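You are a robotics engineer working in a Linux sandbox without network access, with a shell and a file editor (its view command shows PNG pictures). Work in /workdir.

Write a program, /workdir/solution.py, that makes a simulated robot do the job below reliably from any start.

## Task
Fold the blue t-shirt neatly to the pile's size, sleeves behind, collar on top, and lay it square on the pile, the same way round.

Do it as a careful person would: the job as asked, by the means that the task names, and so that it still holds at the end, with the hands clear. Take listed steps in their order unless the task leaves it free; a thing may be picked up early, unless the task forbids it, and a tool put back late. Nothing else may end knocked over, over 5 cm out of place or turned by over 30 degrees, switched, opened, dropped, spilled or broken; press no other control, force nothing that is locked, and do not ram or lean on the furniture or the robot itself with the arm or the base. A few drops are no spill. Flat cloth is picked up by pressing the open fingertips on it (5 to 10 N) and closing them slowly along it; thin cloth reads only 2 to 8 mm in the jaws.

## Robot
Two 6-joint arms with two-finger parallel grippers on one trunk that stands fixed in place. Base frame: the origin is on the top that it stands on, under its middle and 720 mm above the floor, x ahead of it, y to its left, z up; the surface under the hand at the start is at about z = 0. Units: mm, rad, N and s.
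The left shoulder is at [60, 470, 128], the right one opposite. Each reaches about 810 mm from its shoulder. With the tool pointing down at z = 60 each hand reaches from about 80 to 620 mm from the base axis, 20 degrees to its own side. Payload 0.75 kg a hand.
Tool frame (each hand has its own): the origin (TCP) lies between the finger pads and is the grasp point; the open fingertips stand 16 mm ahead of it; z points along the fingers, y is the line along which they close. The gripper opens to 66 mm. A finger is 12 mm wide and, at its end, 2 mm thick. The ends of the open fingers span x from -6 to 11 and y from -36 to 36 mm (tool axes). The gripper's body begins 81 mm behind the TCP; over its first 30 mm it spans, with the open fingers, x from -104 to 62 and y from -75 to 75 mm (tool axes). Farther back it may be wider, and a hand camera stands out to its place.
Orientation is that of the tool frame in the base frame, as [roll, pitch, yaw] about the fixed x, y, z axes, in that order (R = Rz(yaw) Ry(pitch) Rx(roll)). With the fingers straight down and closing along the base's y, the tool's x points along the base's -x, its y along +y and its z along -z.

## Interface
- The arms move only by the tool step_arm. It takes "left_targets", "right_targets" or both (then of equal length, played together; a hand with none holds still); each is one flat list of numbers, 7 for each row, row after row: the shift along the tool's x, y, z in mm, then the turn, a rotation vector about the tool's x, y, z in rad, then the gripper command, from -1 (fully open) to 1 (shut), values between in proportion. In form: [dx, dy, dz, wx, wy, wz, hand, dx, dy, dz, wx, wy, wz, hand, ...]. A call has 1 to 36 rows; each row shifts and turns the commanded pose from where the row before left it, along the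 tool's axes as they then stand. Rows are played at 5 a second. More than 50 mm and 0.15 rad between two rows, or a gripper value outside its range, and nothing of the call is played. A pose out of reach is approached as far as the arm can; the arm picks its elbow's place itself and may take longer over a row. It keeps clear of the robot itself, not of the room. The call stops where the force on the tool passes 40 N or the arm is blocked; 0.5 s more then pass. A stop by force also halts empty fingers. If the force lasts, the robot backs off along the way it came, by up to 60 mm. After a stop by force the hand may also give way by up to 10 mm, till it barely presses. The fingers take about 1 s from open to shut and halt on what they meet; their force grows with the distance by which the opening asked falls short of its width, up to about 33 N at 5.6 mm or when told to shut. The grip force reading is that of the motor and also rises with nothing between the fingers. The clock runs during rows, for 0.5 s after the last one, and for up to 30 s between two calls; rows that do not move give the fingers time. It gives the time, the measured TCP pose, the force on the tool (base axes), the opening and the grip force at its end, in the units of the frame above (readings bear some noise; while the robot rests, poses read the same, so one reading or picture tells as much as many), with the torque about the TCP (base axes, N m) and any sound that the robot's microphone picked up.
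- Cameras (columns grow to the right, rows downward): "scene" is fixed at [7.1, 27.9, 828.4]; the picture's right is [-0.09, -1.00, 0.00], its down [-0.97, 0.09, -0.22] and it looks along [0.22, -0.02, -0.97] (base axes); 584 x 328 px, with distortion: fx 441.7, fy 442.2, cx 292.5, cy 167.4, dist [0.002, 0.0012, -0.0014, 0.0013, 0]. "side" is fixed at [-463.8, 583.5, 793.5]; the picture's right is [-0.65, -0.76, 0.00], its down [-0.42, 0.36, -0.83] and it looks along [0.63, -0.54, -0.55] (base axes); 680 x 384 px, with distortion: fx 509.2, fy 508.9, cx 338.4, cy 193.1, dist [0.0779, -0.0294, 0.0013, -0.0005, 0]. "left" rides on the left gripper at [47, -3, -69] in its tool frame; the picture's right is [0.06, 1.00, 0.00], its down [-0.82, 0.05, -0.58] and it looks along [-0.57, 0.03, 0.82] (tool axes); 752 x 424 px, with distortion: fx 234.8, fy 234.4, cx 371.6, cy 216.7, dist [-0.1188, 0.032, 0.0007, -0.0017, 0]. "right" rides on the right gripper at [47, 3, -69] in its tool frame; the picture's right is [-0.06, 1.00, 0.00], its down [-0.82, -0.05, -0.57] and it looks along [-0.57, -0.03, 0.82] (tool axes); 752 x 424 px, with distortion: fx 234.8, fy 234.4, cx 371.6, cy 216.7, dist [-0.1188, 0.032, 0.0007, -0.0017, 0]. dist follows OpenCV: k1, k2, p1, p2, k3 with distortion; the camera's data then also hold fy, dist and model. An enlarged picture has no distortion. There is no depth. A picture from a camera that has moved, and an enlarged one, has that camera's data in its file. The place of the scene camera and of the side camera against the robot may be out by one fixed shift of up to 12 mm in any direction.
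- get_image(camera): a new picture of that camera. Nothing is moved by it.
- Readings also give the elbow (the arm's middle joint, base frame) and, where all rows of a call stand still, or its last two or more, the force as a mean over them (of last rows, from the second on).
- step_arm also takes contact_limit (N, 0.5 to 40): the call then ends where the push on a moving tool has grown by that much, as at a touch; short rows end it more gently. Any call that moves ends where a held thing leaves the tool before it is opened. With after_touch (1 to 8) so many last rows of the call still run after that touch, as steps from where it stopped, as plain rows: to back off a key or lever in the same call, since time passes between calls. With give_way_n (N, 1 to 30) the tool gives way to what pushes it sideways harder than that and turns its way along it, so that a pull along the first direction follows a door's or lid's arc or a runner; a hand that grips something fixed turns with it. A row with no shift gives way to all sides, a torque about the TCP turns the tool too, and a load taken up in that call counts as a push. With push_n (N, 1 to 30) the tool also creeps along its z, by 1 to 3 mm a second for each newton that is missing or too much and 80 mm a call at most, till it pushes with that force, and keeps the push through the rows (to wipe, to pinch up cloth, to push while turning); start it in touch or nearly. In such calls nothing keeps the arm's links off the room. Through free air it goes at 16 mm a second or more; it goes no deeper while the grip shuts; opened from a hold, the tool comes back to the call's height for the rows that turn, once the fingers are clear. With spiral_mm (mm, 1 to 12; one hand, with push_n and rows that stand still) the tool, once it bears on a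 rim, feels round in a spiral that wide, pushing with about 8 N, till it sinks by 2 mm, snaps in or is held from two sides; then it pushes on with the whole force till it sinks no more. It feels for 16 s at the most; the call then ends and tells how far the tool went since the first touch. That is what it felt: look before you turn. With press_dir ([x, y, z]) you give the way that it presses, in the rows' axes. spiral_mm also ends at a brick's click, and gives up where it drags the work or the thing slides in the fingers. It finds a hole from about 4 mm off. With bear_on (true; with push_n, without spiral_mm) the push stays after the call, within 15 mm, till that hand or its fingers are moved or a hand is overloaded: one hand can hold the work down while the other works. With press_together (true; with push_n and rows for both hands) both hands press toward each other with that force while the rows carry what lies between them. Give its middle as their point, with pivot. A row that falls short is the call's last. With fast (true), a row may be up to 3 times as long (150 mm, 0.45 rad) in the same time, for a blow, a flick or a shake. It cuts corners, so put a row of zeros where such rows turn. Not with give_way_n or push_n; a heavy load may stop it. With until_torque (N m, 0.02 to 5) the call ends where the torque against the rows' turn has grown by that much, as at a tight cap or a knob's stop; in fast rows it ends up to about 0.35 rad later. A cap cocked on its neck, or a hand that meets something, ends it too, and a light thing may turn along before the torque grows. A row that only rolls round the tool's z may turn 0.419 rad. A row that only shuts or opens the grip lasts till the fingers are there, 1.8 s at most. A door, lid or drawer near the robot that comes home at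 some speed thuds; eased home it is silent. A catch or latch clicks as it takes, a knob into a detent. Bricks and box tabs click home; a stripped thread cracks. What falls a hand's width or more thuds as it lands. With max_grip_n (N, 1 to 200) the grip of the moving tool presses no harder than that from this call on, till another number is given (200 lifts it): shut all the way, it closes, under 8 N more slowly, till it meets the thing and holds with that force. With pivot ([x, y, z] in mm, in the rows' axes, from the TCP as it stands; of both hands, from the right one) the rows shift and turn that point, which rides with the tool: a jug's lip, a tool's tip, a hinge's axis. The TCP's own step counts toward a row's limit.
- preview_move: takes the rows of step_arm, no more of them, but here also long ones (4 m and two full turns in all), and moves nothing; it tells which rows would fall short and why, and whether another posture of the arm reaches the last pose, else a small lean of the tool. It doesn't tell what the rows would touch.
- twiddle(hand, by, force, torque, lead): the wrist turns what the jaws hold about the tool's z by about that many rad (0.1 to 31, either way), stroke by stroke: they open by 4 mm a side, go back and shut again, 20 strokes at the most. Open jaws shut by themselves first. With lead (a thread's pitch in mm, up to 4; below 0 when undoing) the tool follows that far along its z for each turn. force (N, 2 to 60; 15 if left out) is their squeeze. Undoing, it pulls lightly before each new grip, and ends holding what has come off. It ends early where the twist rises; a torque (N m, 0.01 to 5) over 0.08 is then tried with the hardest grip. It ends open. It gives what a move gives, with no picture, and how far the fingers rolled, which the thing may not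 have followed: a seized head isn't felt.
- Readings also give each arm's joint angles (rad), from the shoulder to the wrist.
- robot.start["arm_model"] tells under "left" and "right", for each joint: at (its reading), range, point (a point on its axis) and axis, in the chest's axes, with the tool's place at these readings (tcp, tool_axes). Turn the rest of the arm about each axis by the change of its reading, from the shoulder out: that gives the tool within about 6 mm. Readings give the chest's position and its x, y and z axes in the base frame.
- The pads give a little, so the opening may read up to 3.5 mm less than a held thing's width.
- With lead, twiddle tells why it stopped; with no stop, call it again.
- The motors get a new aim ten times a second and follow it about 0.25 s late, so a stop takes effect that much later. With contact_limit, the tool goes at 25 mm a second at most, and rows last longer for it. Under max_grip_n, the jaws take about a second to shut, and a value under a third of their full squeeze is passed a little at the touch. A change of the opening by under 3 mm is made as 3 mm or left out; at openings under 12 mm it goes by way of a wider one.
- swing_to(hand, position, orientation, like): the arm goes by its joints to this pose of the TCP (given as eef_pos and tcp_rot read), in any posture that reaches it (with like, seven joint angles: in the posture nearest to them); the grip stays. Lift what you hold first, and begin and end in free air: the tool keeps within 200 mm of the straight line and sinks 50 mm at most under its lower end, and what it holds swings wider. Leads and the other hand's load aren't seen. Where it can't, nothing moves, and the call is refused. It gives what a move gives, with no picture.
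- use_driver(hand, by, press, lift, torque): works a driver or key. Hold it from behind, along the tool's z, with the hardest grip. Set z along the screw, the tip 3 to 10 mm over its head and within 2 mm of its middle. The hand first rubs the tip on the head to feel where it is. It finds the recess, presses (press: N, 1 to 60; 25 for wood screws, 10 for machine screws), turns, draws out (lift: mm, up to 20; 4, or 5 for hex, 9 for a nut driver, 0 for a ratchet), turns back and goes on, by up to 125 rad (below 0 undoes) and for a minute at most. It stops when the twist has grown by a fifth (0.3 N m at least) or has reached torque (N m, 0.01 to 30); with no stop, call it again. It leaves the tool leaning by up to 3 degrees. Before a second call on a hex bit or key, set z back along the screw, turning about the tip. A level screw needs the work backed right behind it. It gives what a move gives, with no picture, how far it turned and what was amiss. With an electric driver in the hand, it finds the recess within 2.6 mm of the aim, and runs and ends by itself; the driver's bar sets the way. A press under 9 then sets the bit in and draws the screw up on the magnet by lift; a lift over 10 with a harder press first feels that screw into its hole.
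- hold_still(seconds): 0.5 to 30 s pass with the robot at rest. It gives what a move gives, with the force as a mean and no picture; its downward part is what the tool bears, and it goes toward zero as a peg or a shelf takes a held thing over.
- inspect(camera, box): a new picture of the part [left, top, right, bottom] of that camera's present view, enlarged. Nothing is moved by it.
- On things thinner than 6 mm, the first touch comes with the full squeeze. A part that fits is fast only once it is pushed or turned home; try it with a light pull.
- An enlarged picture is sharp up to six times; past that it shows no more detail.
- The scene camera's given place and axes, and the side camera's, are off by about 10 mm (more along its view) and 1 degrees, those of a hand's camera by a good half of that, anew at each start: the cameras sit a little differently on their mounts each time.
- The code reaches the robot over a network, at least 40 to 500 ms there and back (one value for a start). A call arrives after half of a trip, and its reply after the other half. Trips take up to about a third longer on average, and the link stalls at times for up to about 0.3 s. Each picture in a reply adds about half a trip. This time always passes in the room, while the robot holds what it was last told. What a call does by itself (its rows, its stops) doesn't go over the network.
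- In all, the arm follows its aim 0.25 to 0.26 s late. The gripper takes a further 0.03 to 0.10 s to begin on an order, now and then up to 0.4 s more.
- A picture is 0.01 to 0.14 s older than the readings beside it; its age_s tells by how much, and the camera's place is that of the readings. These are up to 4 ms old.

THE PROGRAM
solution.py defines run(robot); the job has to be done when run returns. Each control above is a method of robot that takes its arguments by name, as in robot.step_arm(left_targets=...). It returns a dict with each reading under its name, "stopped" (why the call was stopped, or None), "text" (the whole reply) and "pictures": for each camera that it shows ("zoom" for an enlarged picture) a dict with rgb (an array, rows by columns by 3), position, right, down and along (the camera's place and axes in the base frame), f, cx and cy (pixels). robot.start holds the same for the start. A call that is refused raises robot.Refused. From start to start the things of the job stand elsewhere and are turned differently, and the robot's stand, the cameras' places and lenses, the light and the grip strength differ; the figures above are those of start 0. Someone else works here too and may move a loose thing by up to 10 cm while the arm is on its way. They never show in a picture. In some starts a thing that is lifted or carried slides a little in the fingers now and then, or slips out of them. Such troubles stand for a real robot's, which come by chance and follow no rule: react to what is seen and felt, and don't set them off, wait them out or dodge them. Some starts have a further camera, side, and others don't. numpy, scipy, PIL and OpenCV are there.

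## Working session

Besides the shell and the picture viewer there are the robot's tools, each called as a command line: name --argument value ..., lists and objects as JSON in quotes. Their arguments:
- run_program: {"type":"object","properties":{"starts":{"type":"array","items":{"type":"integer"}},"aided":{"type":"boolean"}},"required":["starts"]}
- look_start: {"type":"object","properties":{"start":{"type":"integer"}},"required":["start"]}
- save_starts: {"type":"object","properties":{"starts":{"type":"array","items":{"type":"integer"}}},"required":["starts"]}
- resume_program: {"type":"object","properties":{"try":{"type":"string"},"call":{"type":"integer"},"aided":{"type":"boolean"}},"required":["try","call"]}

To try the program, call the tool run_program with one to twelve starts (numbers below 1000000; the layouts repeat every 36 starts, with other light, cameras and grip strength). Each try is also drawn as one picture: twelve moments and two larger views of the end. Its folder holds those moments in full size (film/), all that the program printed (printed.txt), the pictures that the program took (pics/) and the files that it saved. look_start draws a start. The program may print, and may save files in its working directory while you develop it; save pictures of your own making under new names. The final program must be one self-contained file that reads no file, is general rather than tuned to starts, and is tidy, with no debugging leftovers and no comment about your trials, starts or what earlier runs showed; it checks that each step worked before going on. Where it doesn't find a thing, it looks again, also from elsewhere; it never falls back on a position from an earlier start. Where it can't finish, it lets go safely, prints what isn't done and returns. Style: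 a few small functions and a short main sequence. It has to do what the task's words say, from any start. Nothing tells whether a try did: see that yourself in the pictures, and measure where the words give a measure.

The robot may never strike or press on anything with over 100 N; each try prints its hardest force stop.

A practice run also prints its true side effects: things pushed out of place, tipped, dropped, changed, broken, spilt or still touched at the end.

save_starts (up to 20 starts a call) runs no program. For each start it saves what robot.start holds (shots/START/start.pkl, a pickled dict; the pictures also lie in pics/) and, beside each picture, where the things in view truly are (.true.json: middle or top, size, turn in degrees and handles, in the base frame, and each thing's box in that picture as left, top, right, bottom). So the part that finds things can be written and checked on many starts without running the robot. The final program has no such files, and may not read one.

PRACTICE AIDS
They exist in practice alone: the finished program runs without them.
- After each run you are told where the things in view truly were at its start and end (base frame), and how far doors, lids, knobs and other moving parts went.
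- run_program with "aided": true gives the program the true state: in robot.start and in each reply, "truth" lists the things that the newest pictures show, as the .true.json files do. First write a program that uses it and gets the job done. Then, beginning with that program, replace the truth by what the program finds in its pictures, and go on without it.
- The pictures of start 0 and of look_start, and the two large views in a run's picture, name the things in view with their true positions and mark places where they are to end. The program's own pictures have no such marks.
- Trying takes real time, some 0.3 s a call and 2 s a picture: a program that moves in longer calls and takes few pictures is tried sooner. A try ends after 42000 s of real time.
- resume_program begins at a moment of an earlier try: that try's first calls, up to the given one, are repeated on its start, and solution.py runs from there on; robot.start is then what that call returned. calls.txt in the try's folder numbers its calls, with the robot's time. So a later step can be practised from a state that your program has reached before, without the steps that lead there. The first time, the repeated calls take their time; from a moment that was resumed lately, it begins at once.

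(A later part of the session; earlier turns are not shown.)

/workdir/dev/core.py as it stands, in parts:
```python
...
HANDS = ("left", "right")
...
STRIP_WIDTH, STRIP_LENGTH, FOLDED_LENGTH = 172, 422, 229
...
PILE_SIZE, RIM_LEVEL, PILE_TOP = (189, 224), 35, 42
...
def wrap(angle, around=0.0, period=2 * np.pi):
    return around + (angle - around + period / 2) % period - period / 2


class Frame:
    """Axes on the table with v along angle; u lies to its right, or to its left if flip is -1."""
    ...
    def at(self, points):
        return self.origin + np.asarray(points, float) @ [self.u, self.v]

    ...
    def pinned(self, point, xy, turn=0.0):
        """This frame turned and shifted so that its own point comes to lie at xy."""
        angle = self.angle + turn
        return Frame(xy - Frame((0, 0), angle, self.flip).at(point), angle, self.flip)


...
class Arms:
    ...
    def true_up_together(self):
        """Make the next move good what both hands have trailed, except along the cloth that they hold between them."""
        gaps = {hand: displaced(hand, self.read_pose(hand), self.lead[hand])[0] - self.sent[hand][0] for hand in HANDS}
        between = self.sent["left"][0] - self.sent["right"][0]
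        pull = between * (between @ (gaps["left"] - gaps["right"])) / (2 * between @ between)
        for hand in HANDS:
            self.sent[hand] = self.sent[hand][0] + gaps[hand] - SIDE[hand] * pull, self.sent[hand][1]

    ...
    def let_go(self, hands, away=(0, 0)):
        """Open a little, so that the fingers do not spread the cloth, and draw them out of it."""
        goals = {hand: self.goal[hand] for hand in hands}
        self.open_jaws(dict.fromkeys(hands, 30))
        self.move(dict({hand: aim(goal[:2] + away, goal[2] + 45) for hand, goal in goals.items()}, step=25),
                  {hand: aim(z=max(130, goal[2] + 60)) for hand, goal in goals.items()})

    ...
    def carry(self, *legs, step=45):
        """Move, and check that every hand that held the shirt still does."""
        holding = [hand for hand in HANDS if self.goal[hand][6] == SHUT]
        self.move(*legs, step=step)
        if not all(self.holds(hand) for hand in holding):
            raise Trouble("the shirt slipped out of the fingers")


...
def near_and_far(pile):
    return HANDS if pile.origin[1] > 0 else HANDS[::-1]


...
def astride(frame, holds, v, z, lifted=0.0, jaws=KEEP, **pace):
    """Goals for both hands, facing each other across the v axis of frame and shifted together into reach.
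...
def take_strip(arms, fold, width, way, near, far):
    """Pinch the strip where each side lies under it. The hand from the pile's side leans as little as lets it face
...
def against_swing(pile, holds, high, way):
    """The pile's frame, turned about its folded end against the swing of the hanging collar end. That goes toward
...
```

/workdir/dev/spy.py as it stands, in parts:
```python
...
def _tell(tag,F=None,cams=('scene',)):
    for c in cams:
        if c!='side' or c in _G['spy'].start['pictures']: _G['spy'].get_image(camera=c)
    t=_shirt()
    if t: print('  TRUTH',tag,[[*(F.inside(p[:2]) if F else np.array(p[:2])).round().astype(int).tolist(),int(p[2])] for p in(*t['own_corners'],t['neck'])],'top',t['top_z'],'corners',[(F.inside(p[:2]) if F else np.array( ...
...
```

```bash
cd /workdir/dev; cat x44.py | head -60; echo ----; cat cs.py; echo ----; cat sheet.py; echo; cat fake.py | head -70
```

```text
def lay_collar(arms, way):
    y, cuff = (-200, (180, 120)) if way > 0 else (0, (160, 105))
    def spot(ahead, left): return 282 + way * ahead, y + left
    def tell(tag,cams=('scene',)): _REC.append(('lay',tag)); _tell(tag,Frame(spot(0,0),np.pi/2,way),cams)
    first=[dict(left=aim(z=100), right=aim(z=200), step=30),
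               dict(left=aim((270 + 40 * way, y + 170), 400, -np.pi / 2 * (1 + way / 2), (0, -0.3)),
                    right=aim((270 - 40 * way, y - 70), 300, np.pi / 2 * (1 + way / 2), (0, 0.2)))]
    V=dict(r={},r25=dict(near=25),r55=dict(near=55),y90=dict(yaw=np.pi/2),y0=dict(yaw=0),steep=dict(up=60),s30=dict(up=60,near=30),less=dict(less=50),far15=dict(near=-15))
    for i,name in enumerate(ORDER):
        o=dict(dict(near=0,yaw=np.pi,up=0,less=0),**V[name])
        def L(l,r,k=1,**p):
            l,r=np.array(l,float),np.array(r,float); d=np.linalg.norm(l-r); l[2]+=k*o['up']; l=r+(l-r)/np.linalg.norm(l-r)*(d-o['near'])
            return dict(left=aim(spot(*l[:2]),l[2]),right=aim(spot(*r[:2]),r[2]),**p)
        high=L((-70,215,530),(-70,-90,430),0); high['left'][3:6]=-np.pi/2,0,0; high['right'][3:6]=o['yaw'],0,0
        arms.carry(*(first if i==0 else [L((-20,300,330),(80,20,260),0,step=35)]),high,L((-90,205,480),(-85,-112,405),step=25))
        tell('h'+name)
        arms.carry(L((-165,198,420),(-160,-120,345),step=20),L((-20-o['less'],360-o['less'],150),(*cuff,70),.3),step=35)
        tell(name)
    raise Trouble('end of test')
def _finish(s): pass
LAYPICS=False
ORDER=['r']
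----
# cs.py RUNS : collar centring in the strip and in the packet (from pictures), by layout
from uv import *
import pk
from multiprocessing import Pool
def strip_collar(d):
    # second look at the collar end: right-hand picture, lowest camera, between the reversal and the left looks
    P=sorted(glob.glob(d+'/pics/*_right.png')); J=lambda p: json.load(open(p[:-4]+'.json'))
    c=[l.split() for l in open(d+'/calls.txt')]
    best=None
    for p in P:
        n=int(os.path.basename(p)[:3]); j=J(p)
        if n<90 or not 130<j['position'][2]<175 or j['along'][2]>-0.7: continue
        best=p
    V=PV(best,blue,8); cam=V.camera
    a=unit(heading(-cam['down'][:2])); a=-a
    # the hand faces along +-strip; try both
    tcp=cam['position'][:2]+47*a
    res=[]
    for ang in (heading(a),heading(a)+np.pi):
        F,s=fit(V,SHIRT,Frame((0,0),ang).pinned((0,35),tcp-17*a),COLLAR[0],(75,30),60,0.25); res.append((s,F))
    s,F=max(res,key=lambda r:r[0])
    E=np.array([[edge(V,F.at((0,v)),q*F.u) for q in(-1,1)] for v in(45,60)]).mean(0)
    return E[::-1],s   # as seen with the collar up: left, right
def one(d):
    run,k=d.split('/')[-1].split('_start')
    try:
        if os.path.exists(d+'/log.pkl'):
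            E,ends,F=pk.packet(run,k); V=pk.packet.V
        else:
            A,V,F,_=result(d); E=np.array([[edge(V,F.at((0,v)),s*F.u) for s in(-1,1)] for v in(-85,-40,0,40,60,78)])
        C,sc=fit(V,SHIRT,Frame(F.at((0,116)),F.angle+np.pi),COLLAR[0],(75,30),50,0.15); cu=F.inside(C.origin)[0]
        S,ss=strip_collar(d)
        top=E[4:].mean(0)
        return int(F.v[0]<0),int(k)%36,run,int(k),*S,ss,top[0]+cu,top[1]-cu,sc,cu,*E[0],np.degrees(wrap(C.angle-F.angle-np.pi))
    except Exception as e: print(d,repr(e))
if __name__=='__main__':
    R=sorted(filter(None,Pool(2).map(one,[d for r in sys.argv[1:] for d in glob.glob(f'/workdir/runs/{r}_*')])))
    pickle.dump(R,open('/tmp/cs.pkl','wb'))
    for r in R: print('AB'[r[0]],'L%2d %s %d strip %3d %3d (%.2f) packet %3d %3d (%.2f) collar at %3d fold %3d %3d turn %3d'%r[1:],'| off strip %3d packet %3d'%((r[4]-r[5])/2,(r[7]-r[8])/2))
----
import cv2,numpy as np,sys
def sheet(ims,cols,out,labels=None,scale=1):
    ims=[cv2.resize(i,None,fx=scale,fy=scale,interpolation=cv2.INTER_AREA) if scale!=1 else i.copy() for i in ims]
    h=max(i.shape[0] for i in ims); w=max(i.shape[1] for i in ims)
    rows=(len(ims)+cols-1)//cols
    S=np.zeros((rows*h,cols*w,3),np.uint8)
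    for k,i in enumerate(ims):
        if labels: cv2.putText(i,str(labels[k]),(4,16),0,0.55,(0,255,255),2)
        S[k//cols*h:k//cols*h+i.shape[0],k%cols*w:k%cols*w+i.shape[1]]=i
    cv2.imwrite(out,S)

"dry run of solution.py against a kinematic stand-in (syntax and reach only)"
import sys,pickle,json,glob,os,numpy as np
from scipy.spatial.transform import Rotation as Rot
class Fake:
    fake=True
    class Refused(Exception): pass
    def __init__(s,k):
        s.start=pickle.load(open(f'/workdir/shots/{k}/start.pkl','rb'))
        s.start['truth']=[t for f in glob.glob(f'/workdir/shots/{k}/pics/*scene.true.json') for t in json.load(open(f))['things']]
        s.r={k:v for k,v in s.start.items() if k!='pictures'}; s.r['stopped']=None; s.r['text']='chest axes'; s.r['clock']=0.
    def step_arm(s,**a):
        for h in('left','right'):
            rows=np.reshape(a.get(h+'_targets',[]),(-1,7)); p=np.array(s.r[h+'_eef_pos'],float); R=Rot.from_euler('xyz',s.r[h+'_tcp_rot'])
            big=3 if a.get('fast') else 1; assert len(rows)<=36
            for r in rows:
                assert np.linalg.norm(r[:3])<=50*big and np.linalg.norm(r[3:6])<=0.15*big and abs(r[6])<=1,r
                p=p+R.apply(r[:3]); R=R*Rot.from_rotvec(r[3:6]); s.r[h+'_gripper_width']=max(3,33*(1-r[6])); s.r[h+'_grip_force']=25*(r[6]==1)
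            s.r[h+'_eef_pos']=list(p); s.r[h+'_tcp_rot']=list(R.as_euler('xyz'))
            if len(rows): n=len(rows)
        s.r['clock']=round(s.r['clock']+n*0.2+0.5,1); return dict(s.r)
    def preview_move(s,**a): return dict(text='',stopped=None)
    def hold_still(s,seconds): return dict(s.r)
    def get_image(s,camera): return dict(s.r,pictures={camera:s.start['pictures'][camera]})
    def inspect(s,camera,box): return dict(s.r,pictures={'zoom':s.start['pictures'][camera]})
os.chdir('/tmp'); ns={}; exec(compile(open('/workdir/solution.py').read(),'solution.py','exec'),ns); ns['run'](Fake(int(sys.argv[1])))
```

```bash
cd /workdir/dev; cat real.py; echo ----; cat ld.py; echo ----; cat tb.py | head -40; echo ----; d=../runs/052_start444; grep -n "lay_on_pile" -A3 $d/log.txt | tail -70 | cut -c1-200
```

```text
def _setup(s):
    def stage(tag,F=lambda r,*a:r): return lambda r,*a:_tell(tag,F(r,*a))
    _hook('spread',stage('spread')); _hook('lay_collar',stage('collar'))
    _hook('fold_sides',lambda r,a,f:_tell('strip',_G.pop('strip')),lambda a,f:_G.__setitem__('strip',f))
    _hook('carry',lambda r,*a,**k:_tell('lay',_G['strip'],('scene','side')) if 'strip' in _G and LAYPICS else None,cls=Arms)
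    _hook('measure_strip',lambda r,a,f:_tell('fold',r[0],()))
    _hook('take_strip',lambda r,*a:print('HOLDS',r))
    _hook('landing_errors',lambda r,*a:print('errors',r))
    v=_VAR.get(round(float(np.sum(s.start['left_eef_pos'])+np.sum(s.start['right_eef_pos'])),1),{}); globals().update(v); print('VARIANT',v)
def _finish(s):
    a=_G['arms']; P=_pile(); print('FINISH'); _tell('end',P,('scene','side'))
    n,f=near_and_far(P); look_at_pile(a,n,P,340,0,0,0); _tell('end',P,()); a.park([n]); look_at_pile(a,f,P,260,.9,0,0); a.park([f])
LAYPICS=True
----
import pickle,glob,cv2,numpy as np,json
from scipy.spatial.transform import Rotation as Rot
def pics(run,k):
    "list of (where, name, cam, readings, truth)"
    d=glob.glob(f'/workdir/runs/{run}_start{k}')[0]; L=pickle.load(open(d+'/log.pkl','rb')); F=[f for f in sorted(glob.glob(d+'/pics/*.png')) if not f.split('/')[-1].startswith('000')]; i=0; out=[]; r=None; tag=''
    for e in L:
        if e[0].startswith('pic '):
            c={k:(np.array(v) if isinstance(v,list) else v) for k,v in e[1].items()}; c['file']=F[i]; i+=1; n=e[0][4:]
            out.append((e[3] if len(e)>3 else tag,n,c,r,e[2]))
        elif e[0] in('fit','pile','offsets'): pass
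        else: tag,r=e[0],e[1]
    return out
def rgb(c): c['rgb']=cv2.imread(c['file'])[...,::-1].copy(); return c
----
from off import *
from pk import packet
import re
# last stage: what was gripped vs. how the packet came out (F = far side, -u; N = near side, +u)
def table(runs):
 R=[]
 for run in runs:
  for d in sorted(glob.glob(f'/workdir/runs/{run}_*'),key=lambda d:int(d.split('start')[-1])):
    k=d.split('start')[-1]; L=pickle.load(open(d+'/log.pkl','rb')); T=open(d+'/log.txt').read()
    def tr(tag):
        m=re.findall(r'TRUTH %s (\[\[.*?\]\]) top ([\d.]+) corners (.*)'%tag,T); return (np.array(eval(m[0][0])),np.array(eval(m[0][2]))) if m else None
    if not(tr('fold') and tr('end')): continue
    P=Frame(*[e[1:] for e in L if e[0]=='pile'][-1]); hs=near_and_far(P)[::-1]; O=[e[1] for e in L if e[0]=='offsets'][-1]
    I=[i for i,e in enumerate(L) if e[0].endswith('press_and_shut') and 'lay_on_pile' in e[0]]; M=[e for e in L[I[-1]:] if e[0].endswith('lay_on_pile')]
    H=eval(re.findall(r'HOLDS (.*)',T)[0].replace('np.float64','').replace('array','np.array')); H={h:(np.ravel(x[0])[0],0) for h,x in H.items()}; w=[int(float(x)) for x in re.findall(r'WIDTH ([\d.]+)',T)]
    f,e=tr('fold'),tr('end'); E,ends,_=packet(run,k); r=L[I[-1]][1]
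    def pose(r,h): return displaced(h,(np.array(r[h+'_eef_pos']),Rotation.from_euler('xyz',r[h+'_tcp_rot'])),O[h])
    def tips(r): return np.array([pose(r,h)[0]+pose(r,h)[1].apply((0,0,10)) for h in hs])
    t0=tips(r); t1=tips(M[-5][1]); c=e[1]; lo=c[c[:,1]<0]; hi=c[c[:,1]>0]; cf=f[1]; hem=np.sort(cf[cf[:,1]<0][:,0])
    row=dict(run=run,k=k,A=int(P.v[0]>0),n=len(I),wF=r[hs[0]+'_gripper_width'],wN=r[hs[1]+'_gripper_width'],w2F=M[-1][1][hs[0]+'_gripper_width'],w2N=M[-1][1][hs[1]+'_gripper_width'],uF=H[hs[0]][0],uN=H[hs[1]][0],zF=t0[0,2],zN=t0[1,2],
      span=np.linalg.norm(t0[0]-t0[1]),stretch=np.linalg.norm(t1[0]-t1[1])-np.linalg.norm(t0[0]-t0[1]),top=w[1],mid=w[4],hemF=f[0][0,0],hemN=f[0][1,0],cuffF=f[0][2,0],cuffN=f[0][3,0],neck=f[0][4,0],
      foldF=-lo[:,0].min(),foldN=lo[:,0].max(),w0=E.sum(1)[0],ws=E.sum(1)[3],open=100*[x for p in L if p[0].startswith('pic') and p[2] for x in p[2] if 'blue' in x['name']][-1]['lies_open'],dhF=f[0][0,0]-e[0][0,0],dhN=e[0][1,0]-f[0][1,0],dneck=e[0][4,0]-f[0][4,0],ztop=float(re.findall(r'TRUTH end .*? top ([\d.]+)',T)[0]))
    R.append(row)
 return R
if __name__=='__main__':
    R=table(sys.argv[1:]); pickle.dump(R,open('/tmp/tb.pkl','wb')); K=list(R[0]); print(' '.join(k[:5].rjust(5) for k in K))
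    for r in sorted(R,key=lambda r:r['open']): print(' '.join(('%5.1f'%r[k] if k[:2] in('wF','wN','w2') else '%5d'%float(r[k])) for k in K))
----
204:117 lay_on_pile.take_strip wall 2 clock 189.2 
205-    l cmd [332. 149.  75.] off [ 0.5  0.9 -0.7] rot [ 0.2 -0.2 -0.4] tilt 52 cross -3 F [2.5, -1.4, 3.6] w 65.5 gf 0
206-    r cmd [245.  95.  76.] off [-3.9  0.9 -2. ] rot [-0.5  0.   0.5] tilt 17 cross 2 F [1.6, 6.8, 3.4] w 65.9 gf 0
207:118 lay_on_pile.take_strip.pinch wall 1 clock 190.7 
208-    l cmd [331. 149.  37.] off [ 1.6 -0.4  5.4] rot [ 0.  -0.5 -0.4] tilt 52 cross -3 F [1.6, -0.2, 4.6] w 61.6 gf 0
209-    r cmd [245.  95.  38.] off [-0.9  1.9 10.9] rot [ 0.5  0.  -0.1] tilt 18 cross 3 F [0.5, 2.7, 3.8] w 62.0 gf 0
210:119 lay_on_pile.take_strip.pinch wall 16 clock 192.4 
211-    l cmd [331. 149.  21.] off [ 0.8 -1.9  4.6] rot [-0.6 -0.4 -0.2] tilt 52 cross -2 F [2.5, -1.1, 4.0] w 61.6 gf 0
212-    r cmd [245.  94.  17.] off [1.5 0.9 7.7] rot [0.7 0.1 0.1] tilt 18 cross 3 F [0.4, 3.7, 5.9] w 62.0 gf 0
213:120 lay_on_pile.take_strip.pinch.press_and_shut wall 118 clock 196.8 
214-    l cmd [331. 149.  21.] off [-0.4 -3.7  0.1] rot [-1.7  0.2  0.6] tilt 53 cross -1 F [-1.2, 1.8, 10.5] w 7.0 gf 23
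215-    r cmd [245.  94.  17.] off [0.9 3.6 6. ] rot [ 1.4 -1.4 -0.2] tilt 19 cross 3 F [-0.6, 0.9, 11.7] w 6.6 gf 25
216-HOLDS {'left': (np.float64(-43.66626445004581), 0.89), 'right': (np.float64(45.395404769791284), 0.31)}
217:121 lay_on_pile wall 152 clock 202.3 
218-    l cmd [ 276. -192.  276.] off [-8.8  0.4 -6.1] rot [ 0.5 -0.1 -1. ] tilt 68 cross 5 F [-11.6, 18.7, -5.8] w 6.6 gf 25
219-    r cmd [ 236. -292.  299.] off [-4.8 -1.6 -8.2] rot [ 0.4 -0.4 -1.1] tilt 32 cross 2 F [5.5, 6.2, 4.9] w 6.2 gf 25
220:122 lay_on_pile wall 43 clock 203.8 
221-    l cmd [ 275. -190.  261.] off [ 0.8 -0.4  6.7] rot [ 0.3 -0.4 -0.7] tilt 67 cross 3 F [-14.1, 19.7, -6.7] w 6.6 gf 26
222-    r cmd [ 237. -291.  278.] off [-0.2 -0.2  2. ] rot [ 0.3  0.1 -1.1] tilt 32 cross 2 F [5.7, 3.0, 7.0] w 6.2 gf 25
223:123 lay_on_pile wall 36 clock 205.3 
224-    l cmd [ 266. -187.  238.] off [ 3.6  0.5 -0.1] rot [-0.  -0.1 -0.3] tilt 63 cross 1 F [7.6, -13.3, 3.7] w 6.2 gf 25
225-    r cmd [ 228. -287.  260.] off [ 0.4 -0.5 -0.1] rot [ 0.3 -0.  -0.6] tilt 32 cross 2 F [7.6, 3.3, 5.5] w 6.2 gf 25
226:124 lay_on_pile wall 35 clock 206.8 
227-    l cmd [ 239. -176.  235.] off [ 1.7 -0.9 -7.3] rot [ 1.7  0.2 -0.6] tilt 60 cross -1 F [13.4, -27.4, 2.6] w 6.2 gf 25
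228-    r cmd [ 201. -277.  232.] off [-1.  -0.9  1.9] rot [ 0.6  0.2 -0.5] tilt 32 cross 3 F [5.5, 3.1, 6.3] w 6.2 gf 25
229:125 lay_on_pile wall 58 clock 208.8 
230-    l cmd [ 145. -143.  139.] off [ 1.2  2.5 -7.4] rot [ 0.8 -0.1 -0.4] tilt 55 cross -2 F [6.0, -18.3, -3.8] w 6.2 gf 25
231-    r cmd [ 104. -242.  133.] off [1.4 0.3 1.2] rot [ 0.6 -0.5 -1. ] tilt 26 cross 3 F [0.8, 0.1, 5.0] w 6.2 gf 25
232:126 lay_on_pile wall 44 clock 210.3 
233-    l cmd [  92. -125.   95.] off [ 1.9  1.1 -9.9] rot [ 0.8 -0.3 -0.4] tilt 47 cross -2 F [2.9, -16.6, -4.3] w 6.2 gf 25
234-    r cmd [  49. -218.   93.] off [ 2.1 -4.5 -2.2] rot [-0.4 -0.8 -0.9] tilt 22 cross 2 F [1.4, -7.4, -1.1] w 6.2 gf 25
235:127 lay_on_pile wall 56 clock 211.9 
236-    l cmd [  76. -119.   84.] off [ 3.6  0.4 -8.9] rot [ 0.6 -0.3 -0.1] tilt 46 cross -2 F [3.3, -14.6, -4.2] w 6.2 gf 25
237-    r cmd [  34. -218.   76.] off [2.4 0.3 3. ] rot [ 0.4 -0.7 -0.9] tilt 23 cross 2 F [1.3, 1.9, 6.9] w 6.2 gf 24
238:128 lay_on_pile.let_go.open_jaws wall 36 clock 213.0 
239-    l cmd [  76. -119.   84.] off [ 2.8  0.8 -9. ] rot [ 0.6 -0.4 -0.1] tilt 46 cross -2 F [4.0, -14.1, -3.9] w 6.2 gf 25
240-    r cmd [  34. -218.   76.] off [ 2.5 -0.1  2.6] rot [ 0.4 -0.6 -1. ] tilt 23 cross 2 F [0.0, 3.3, 3.9] w 6.2 gf 25
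241:129 lay_on_pile.let_go.open_jaws wall 132 clock 219.7 
242-    l cmd [  76. -119.   85.] off [ 2.3  1.1 -9.4] rot [ 0.5 -0.7 -0.6] tilt 46 cross -2 F [-0.9, 0.5, 0.8] w 30.4 gf 0
243-    r cmd [  34. -218.   75.] off [ 1.6 -0.6  2.5] rot [ 0.5 -0.9 -0.6] tilt 23 cross 2 F [0.7, 1.7, 4.2] w 30.4 gf 0
244:130 lay_on_pile.let_go wall 23 clock 221.1 
245-    l cmd [  61. -115.  148.] off [  1.6   1.9 -17.2] rot [2.4 0.8 0.6] tilt 49 cross -2 F [0.4, -1.8, -7.3] w 30.4 gf 0
246-    r cmd [  18. -210.  145.] off [ 1.2 -2.3 -4.3] rot [-0.5 -0.3 -0.2] tilt 23 cross 3 F [-1.0, 1.1, -8.6] w 30.4 gf 0
247-131 check_result.park.rise wall 2 clock 222.4 
--
270:WARN spread/basel:-48 lay_on_pile/polel:-23 lay_on_pile.let_go.open_jaws/polel:-23
271-total wall 2421
```

```bash
cd /workdir/dev; cat > x57.py <<'E'

LAY=((117, 221, 1), (108, 204, 1), (80, 176, 1), (-20, 81, 0.6), (-77, 37, 0), (-94, 26, 0))
VARIANTS=[(0,0),(0,15),(-6,0),(6,0)]
def lay_on_pile(arms, fold, width, pile, way):
    _tell('before',pile,('scene',))
    holds, high = take_strip(arms, fold, width, way, *near_and_far(pile)), PILE_TOP + FOLDED_LENGTH + 14
    seen=pile
    pile = against_swing(pile, holds, high, way)
    first, last, turn = fold.at((0, 110 if pile.v[0] > 0 else 0)), pile.at((0, 118)), wrap(pile.angle - fold.angle)
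    arms.carry(astride(fold, holds, 10, 82, step=25),
               *[astride(Frame(first + (last - first) * share, fold.angle + turn * share), holds, 0, high, share)
                 for share in np.linspace(0, 1, 5)], step=30)
    end=(0,-FOLDED_LENGTH/2)
    for i,(pull,shift) in enumerate(VARIANTS):
        H={hand:(u+np.sign(u)*pull,lean) for hand,(u,lean) in holds.items()}
        P=pile.pinned(end,pile.at(end),-shift/229)
        if i: arms.carry(*[astride(P,H,v,PILE_TOP+z,l) for v,z,l in LAY[-2::-1]],astride(P,H,118,high,1),step=30)
        _tell('hang%d'%i,seen,('scene',)+(('left','right') if i in(0,2) else ()))
        for v, z, lifted in LAY:
            arms.true_up_together()
            arms.carry(astride(P, H, v, PILE_TOP + z, lifted, rows=3), step=25)
        _tell('laid%d'%i,seen,('left','right','side','scene'))
    arms.let_go(HANDS, away=-pile.v * 15)
LAYPICS=False
E
cat > mkx.py <<'E'
import sys
open('/workdir/solution.py','w').write(''.join(open(f).read() for f in('core.py','spy.py','real.py',*sys.argv[1:]))+'_VAR={}\n')
E
python3 mkx.py x57.py; for k in 1 11; do python3 fake.py $k 2>&1 | tail -3; grep -c CRASH /tmp/log.txt; grep -c laid /tmp/log.txt; tail -3 /tmp/log.txt; done
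```

```text
solution.py:448: RuntimeWarning: invalid value encountered in cast
  cv2.fillPoly(self.clear, [np.int32(tip + finger * (side, 1))], 0)
0
4
    l cmd [215. 370. 324.] off [-0.3  2.4  4.4] rot [0.6 0.1 0.1] tilt 12 cross 1 F [0.1, 0.4, 0.2] w 66.0 gf 0
WARN spread/basel:-42
total wall 5
solution.py:448: RuntimeWarning: invalid value encountered in cast
  cv2.fillPoly(self.clear, [np.int32(tip + finger * (side, 1))], 0)
0
4
    r cmd [ 215. -370.  324.] off [-0.  -2.7  4. ] rot [-0.6  0.1 -0.1] tilt 12 cross -1 F [0.0, -0.5, 0.0] w 66.0 gf 0
WARN lay_on_pile.take_strip/hands:-10 lay_on_pile/basel:-24
total wall 5
```

run_program --starts '[484,486,488,497,500,505,509,511,512,513,514,515]' --aided true

```text
start 484: the program ran to its end; ended at 230 s after 179 calls; force stops 0; side effects: none; picture: runs/057_start484/film.png
truly, at the start (base frame, mm): blue t-shirt middle [158.0, 108.0, 25.0], its own corners (two of the hem, then the upper outer ends) [[118.0, 107.0, 2.0], [174.0, 77.0, 39.0], [218.0, 16.0, 18.0], [73.0, 187.0, 1.0]], the middle of its top edge [289.0, 101.0, 5.0], 22% lying open; folded t-shirt middle [221.0, -233.0, 31.0], turned -109.0 degrees; folded t-shirt middle [230.0, -231.0, 10.0], turned -111.0 degrees
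truly, at the end (base frame, mm): blue t-shirt middle [214.0, -225.0, 56.0], its own corners (two of the hem, then the upper outer ends) [[268.0, -233.0, 50.0], [262.0, -279.0, 47.0], [287.0, -211.0, 58.0], [275.0, -255.0, 43.0]], the middle of its top edge [330.0, -279.0, 39.0], 31% lying open; folded t-shirt middle [220.0, -233.0, 31.0], turned -109.0 degrees; folded t-shirt middle [230.0, -231.0, 10.0], turned -111.0 degrees

start 486: the program ran to its end; ended at 265 s after 179 calls; force stops 0; side effects: none; picture: runs/057_start486/film.png
truly, at the start (base frame, mm): blue t-shirt middle [160.0, -99.0, 25.0], its own corners (two of the hem, then the upper outer ends) [[193.0, -123.0, 2.0], [167.0, -65.0, 39.0], [168.0, 10.0, 18.0], [181.0, -214.0, 1.0]], the middle of its top edge [60.0, -15.0, 5.0], 23% lying open; folded t-shirt middle [213.0, 203.0, 31.0], turned 118.0 degrees; folded t-shirt middle [207.0, 199.0, 10.0], turned 115.0 degrees
truly, at the end (base frame, mm): blue t-shirt middle [222.0, 214.0, 54.0], its own corners (two of the hem, then the upper outer ends) [[171.0, 158.0, 45.0], [157.0, 221.0, 51.0], [149.0, 190.0, 46.0], [150.0, 214.0, 54.0]], the middle of its top edge [114.0, 139.0, 42.0], 33% lying open; folded t-shirt middle [213.0, 203.0, 31.0], turned 118.0 degrees; folded t-shirt middle [207.0, 199.0, 10.0], turned 115.0 degrees

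start 488: the program ran to its end; ended at 245 s after 181 calls; force stops 0; side effects: none; picture: runs/057_start488/film.png
truly, at the start (base frame, mm): blue t-shirt middle [230.0, -15.0, 25.0], its own corners (two of the hem, then the upper outer ends) [[266.0, -33.0, 2.0], [231.0, 20.0, 39.0], [221.0, 94.0, 18.0], [269.0, -125.0, 1.0]], the middle of its top edge [117.0, 52.0, 5.0], 23% lying open; folded t-shirt middle [230.0, 285.0, 31.0], turned 103.0 degrees; folded t-shirt middle [220.0, 273.0, 10.0], turned 101.0 degrees
truly, at the end (base frame, mm): blue t-shirt middle [243.0, 293.0, 55.0], its own corners (two of the hem, then the upper outer ends) [[161.0, 247.0, 47.0], [177.0, 305.0, 49.0], [165.0, 304.0, 50.0], [170.0, 322.0, 61.0]], the middle of its top edge [130.0, 245.0, 43.0], 31% lying open; folded t-shirt middle [231.0, 285.0, 31.0], turned 103.0 degrees; folded t-shirt middle [220.0, 273.0, 10.0], turned 101.0 degrees

start 497: the program ran to its end; ended at 284 s after 182 calls; force stops 0; side effects: none; picture: runs/057_start497/film.png
truly, at the start (base frame, mm): blue t-shirt middle [203.0, -7.0, 25.0], its own corners (two of the hem, then the upper outer ends) [[240.0, -23.0, 2.0], [202.0, 28.0, 39.0], [186.0, 101.0, 18.0], [249.0, -114.0, 1.0]], the middle of its top edge [86.0, 52.0, 5.0], 23% lying open; folded t-shirt middle [243.0, 286.0, 31.0], turned 114.0 degrees; folded t-shirt middle [235.0, 280.0, 10.0], turned 112.0 degrees
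truly, at the end (base frame, mm): blue t-shirt middle [256.0, 289.0, 57.0], its own corners (two of the hem, then the upper outer ends) [[208.0, 249.0, 44.0], [196.0, 275.0, 47.0], [197.0, 255.0, 43.0], [183.0, 279.0, 60.0]], the middle of its top edge [141.0, 239.0, 43.0], 29% lying open; folded t-shirt middle [243.0, 286.0, 31.0], turned 114.0 degrees; folded t-shirt middle [235.0, 280.0, 10.0], turned 112.0 degrees

start 500: the program ran to its end; ended at 230 s after 179 calls; force stops 0; side effects: none; picture: runs/057_start500/film.png
truly, at the start (base frame, mm): blue t-shirt middle [210.0, -68.0, 25.0], its own corners (two of the hem, then the upper outer ends) [[246.0, -87.0, 2.0], [213.0, -33.0, 39.0], [204.0, 41.0, 18.0], [247.0, -179.0, 1.0]], the middle of its top edge [99.0, 2.0, 5.0], 22% lying open; folded t-shirt middle [153.0, 180.0, 31.0], turned 81.0 degrees; folded t-shirt middle [143.0, 183.0, 10.0], turned 78.0 degrees
truly, at the end (base frame, mm): blue t-shirt middle [163.0, 184.0, 55.0], its own corners (two of the hem, then the upper outer ends) [[88.0, 136.0, 48.0], [108.0, 263.0, 50.0], [104.0, 218.0, 51.0], [112.0, 213.0, 57.0]], the middle of its top edge [42.0, 210.0, 42.0], 31% lying open; folded t-shirt middle [153.0, 180.0, 31.0], turned 81.0 degrees; folded t-shirt middle [143.0, 183.0, 10.0], turned 78.0 degrees

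start 505: the program ran to its end; ended at 243 s after 179 calls; force stops 0; side effects: none; picture: runs/057_start505/film.png
truly, at the start (base frame, mm): blue t-shirt middle [262.0, 71.0, 25.0], its own corners (two of the hem, then the upper outer ends) [[223.0, 80.0, 2.0], [270.0, 37.0, 39.0], [299.0, -32.0, 18.0], [197.0, 168.0, 1.0]], the middle of its top edge [388.0, 35.0, 5.0], 22% lying open; folded t-shirt middle [221.0, -251.0, 31.0], turned -65.0 degrees; folded t-shirt middle [229.0, -245.0, 10.0], turned -68.0 degrees
truly, at the end (base frame, mm): blue t-shirt middle [208.0, -252.0, 56.0], its own corners (two of the hem, then the upper outer ends) [[270.0, -190.0, 46.0], [294.0, -266.0, 53.0], [270.0, -211.0, 56.0], [276.0, -228.0, 43.0]], the middle of its top edge [317.0, -196.0, 43.0], 30% lying open; folded t-shirt middle [221.0, -251.0, 31.0], turned -65.0 degrees; folded t-shirt middle [229.0, -245.0, 10.0], turned -68.0 degrees

start 509: the program ran to its end; ended at 316 s after 182 calls; force stops 0; side effects: none; picture: runs/057_start509/film.png
truly, at the start (base frame, mm): blue t-shirt middle [161.0, -160.0, 25.0], its own corners (two of the hem, then the upper outer ends) [[201.0, -168.0, 2.0], [153.0, -126.0, 39.0], [122.0, -58.0, 18.0], [229.0, -255.0, 1.0]], the middle of its top edge [34.0, -127.0, 5.0], 23% lying open; folded t-shirt middle [140.0, 219.0, 31.0], turned 62.0 degrees; folded t-shirt middle [132.0, 216.0, 10.0], turned 59.0 degrees
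truly, at the end (base frame, mm): blue t-shirt middle [147.0, 207.0, 53.0], its own corners (two of the hem, then the upper outer ends) [[50.0, 193.0, 46.0], [113.0, 291.0, 46.0], [106.0, 265.0, 46.0], [94.0, 262.0, 52.0]], the middle of its top edge [26.0, 254.0, 41.0], 32% lying open; folded t-shirt middle [141.0, 219.0, 31.0], turned 62.0 degrees; folded t-shirt middle [132.0, 216.0, 10.0], turned 59.0 degrees

start 511: the program ran to its end; ended at 283 s after 183 calls; force stops 0; side effects: none; picture: runs/057_start511/film.png
truly, at the start (base frame, mm): blue t-shirt middle [247.0, 34.0, 25.0], its own corners (two of the hem, then the upper outer ends) [[206.0, 35.0, 2.0], [260.0, 2.0, 39.0], [302.0, -60.0, 18.0], [164.0, 117.0, 1.0]], the middle of its top edge [377.0, 22.0, 5.0], 22% lying open; folded t-shirt middle [250.0, -295.0, 31.0], turned -67.0 degrees; folded t-shirt middle [257.0, -288.0, 10.0], turned -69.0 degrees
truly, at the end (base frame, mm): blue t-shirt middle [240.0, -300.0, 58.0], its own corners (two of the hem, then the upper outer ends) [[278.0, -247.0, 60.0], [313.0, -314.0, 54.0], [295.0, -280.0, 43.0], [272.0, -270.0, 48.0]], the middle of its top edge [349.0, -246.0, 43.0], 29% lying open; folded t-shirt middle [250.0, -295.0, 31.0], turned -67.0 degrees; folded t-shirt middle [257.0, -288.0, 10.0], turned -69.0 degrees

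start 512: the program ran to its end; ended at 257 s after 179 calls; force stops 0; side effects: none; picture: runs/057_start512/film.png
truly, at the start (base frame, mm): blue t-shirt middle [259.0, 81.0, 25.0], its own corners (two of the hem, then the upper outer ends) [[220.0, 91.0, 2.0], [266.0, 47.0, 39.0], [295.0, -22.0, 18.0], [194.0, 179.0, 1.0]], the middle of its top edge [385.0, 43.0, 5.0], 23% lying open; folded t-shirt middle [224.0, -260.0, 31.0], turned -60.0 degrees; folded t-shirt middle [229.0, -255.0, 10.0], turned -62.0 degrees
truly, at the end (base frame, mm): blue t-shirt middle [214.0, -268.0, 56.0], its own corners (two of the hem, then the upper outer ends) [[252.0, -215.0, 46.0], [292.0, -283.0, 53.0], [264.0, -232.0, 48.0], [253.0, -248.0, 48.0]], the middle of its top edge [328.0, -215.0, 43.0], 31% lying open; folded t-shirt middle [223.0, -260.0, 31.0], turned -60.0 degrees; folded t-shirt middle [229.0, -255.0, 10.0], turned -62.0 degrees

start 513: the program ran to its end; ended at 237 s after 179 calls; force stops 0; side effects: none; picture: runs/057_start513/film.png
truly, at the start (base frame, mm): blue t-shirt middle [189.0, -71.0, 25.0], its own corners (two of the hem, then the upper outer ends) [[225.0, -91.0, 2.0], [192.0, -36.0, 39.0], [183.0, 38.0, 18.0], [225.0, -182.0, 1.0]], the middle of its top edge [79.0, -1.0, 5.0], 23% lying open; folded t-shirt middle [170.0, 185.0, 31.0], turned 89.0 degrees; folded t-shirt middle [160.0, 183.0, 10.0], turned 87.0 degrees
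truly, at the end (base frame, mm): blue t-shirt middle [182.0, 186.0, 56.0], its own corners (two of the hem, then the upper outer ends) [[108.0, 150.0, 46.0], [118.0, 218.0, 45.0], [140.0, 182.0, 47.0], [105.0, 213.0, 57.0]], the middle of its top edge [57.0, 209.0, 42.0], 29% lying open; folded t-shirt middle [170.0, 185.0, 31.0], turned 89.0 degrees; folded t-shirt middle [160.0, 183.0, 10.0], turned 87.0 degrees

start 514: the program ran to its end; ended at 262 s after 179 calls; force stops 0; side effects: none; picture: runs/057_start514/film.png
truly, at the start (base frame, mm): blue t-shirt middle [193.0, -71.0, 25.0], its own corners (two of the hem, then the upper outer ends) [[223.0, -99.0, 2.0], [204.0, -38.0, 39.0], [212.0, 36.0, 18.0], [203.0, -188.0, 1.0]], the middle of its top edge [102.0, 23.0, 5.0], 23% lying open; folded t-shirt middle [231.0, 267.0, 31.0], turned 85.0 degrees; folded t-shirt middle [221.0, 268.0, 10.0], turned 82.0 degrees
truly, at the end (base frame, mm): blue t-shirt middle [247.0, 270.0, 54.0], its own corners (two of the hem, then the upper outer ends) [[182.0, 251.0, 45.0], [186.0, 309.0, 49.0], [195.0, 274.0, 52.0], [181.0, 306.0, 55.0]], the middle of its top edge [127.0, 294.0, 43.0], 30% lying open; folded t-shirt middle [232.0, 267.0, 31.0], turned 85.0 degrees; folded t-shirt middle [221.0, 268.0, 10.0], turned 82.0 degrees

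start 515: the program ran to its end; ended at 241 s after 184 calls; force stops 0; side effects: none; picture: runs/057_start515/film.png
truly, at the start (base frame, mm): blue t-shirt middle [199.0, -123.0, 25.0], its own corners (two of the hem, then the upper outer ends) [[228.0, -151.0, 2.0], [210.0, -90.0, 39.0], [221.0, -16.0, 18.0], [205.0, -240.0, 1.0]], the middle of its top edge [110.0, -26.0, 5.0], 23% lying open; folded t-shirt middle [127.0, 233.0, 31.0], turned 117.0 degrees; folded t-shirt middle [121.0, 228.0, 10.0], turned 115.0 degrees
truly, at the end (base frame, mm): blue t-shirt middle [137.0, 238.0, 55.0], its own corners (two of the hem, then the upper outer ends) [[85.0, 178.0, 44.0], [76.0, 217.0, 54.0], [59.0, 216.0, 50.0], [65.0, 233.0, 60.0]], the middle of its top edge [30.0, 171.0, 43.0], 32% lying open; folded t-shirt middle [127.0, 233.0, 31.0], turned 117.0 degrees; folded t-shirt middle [121.0, 228.0, 10.0], turned 115.0 degrees
```

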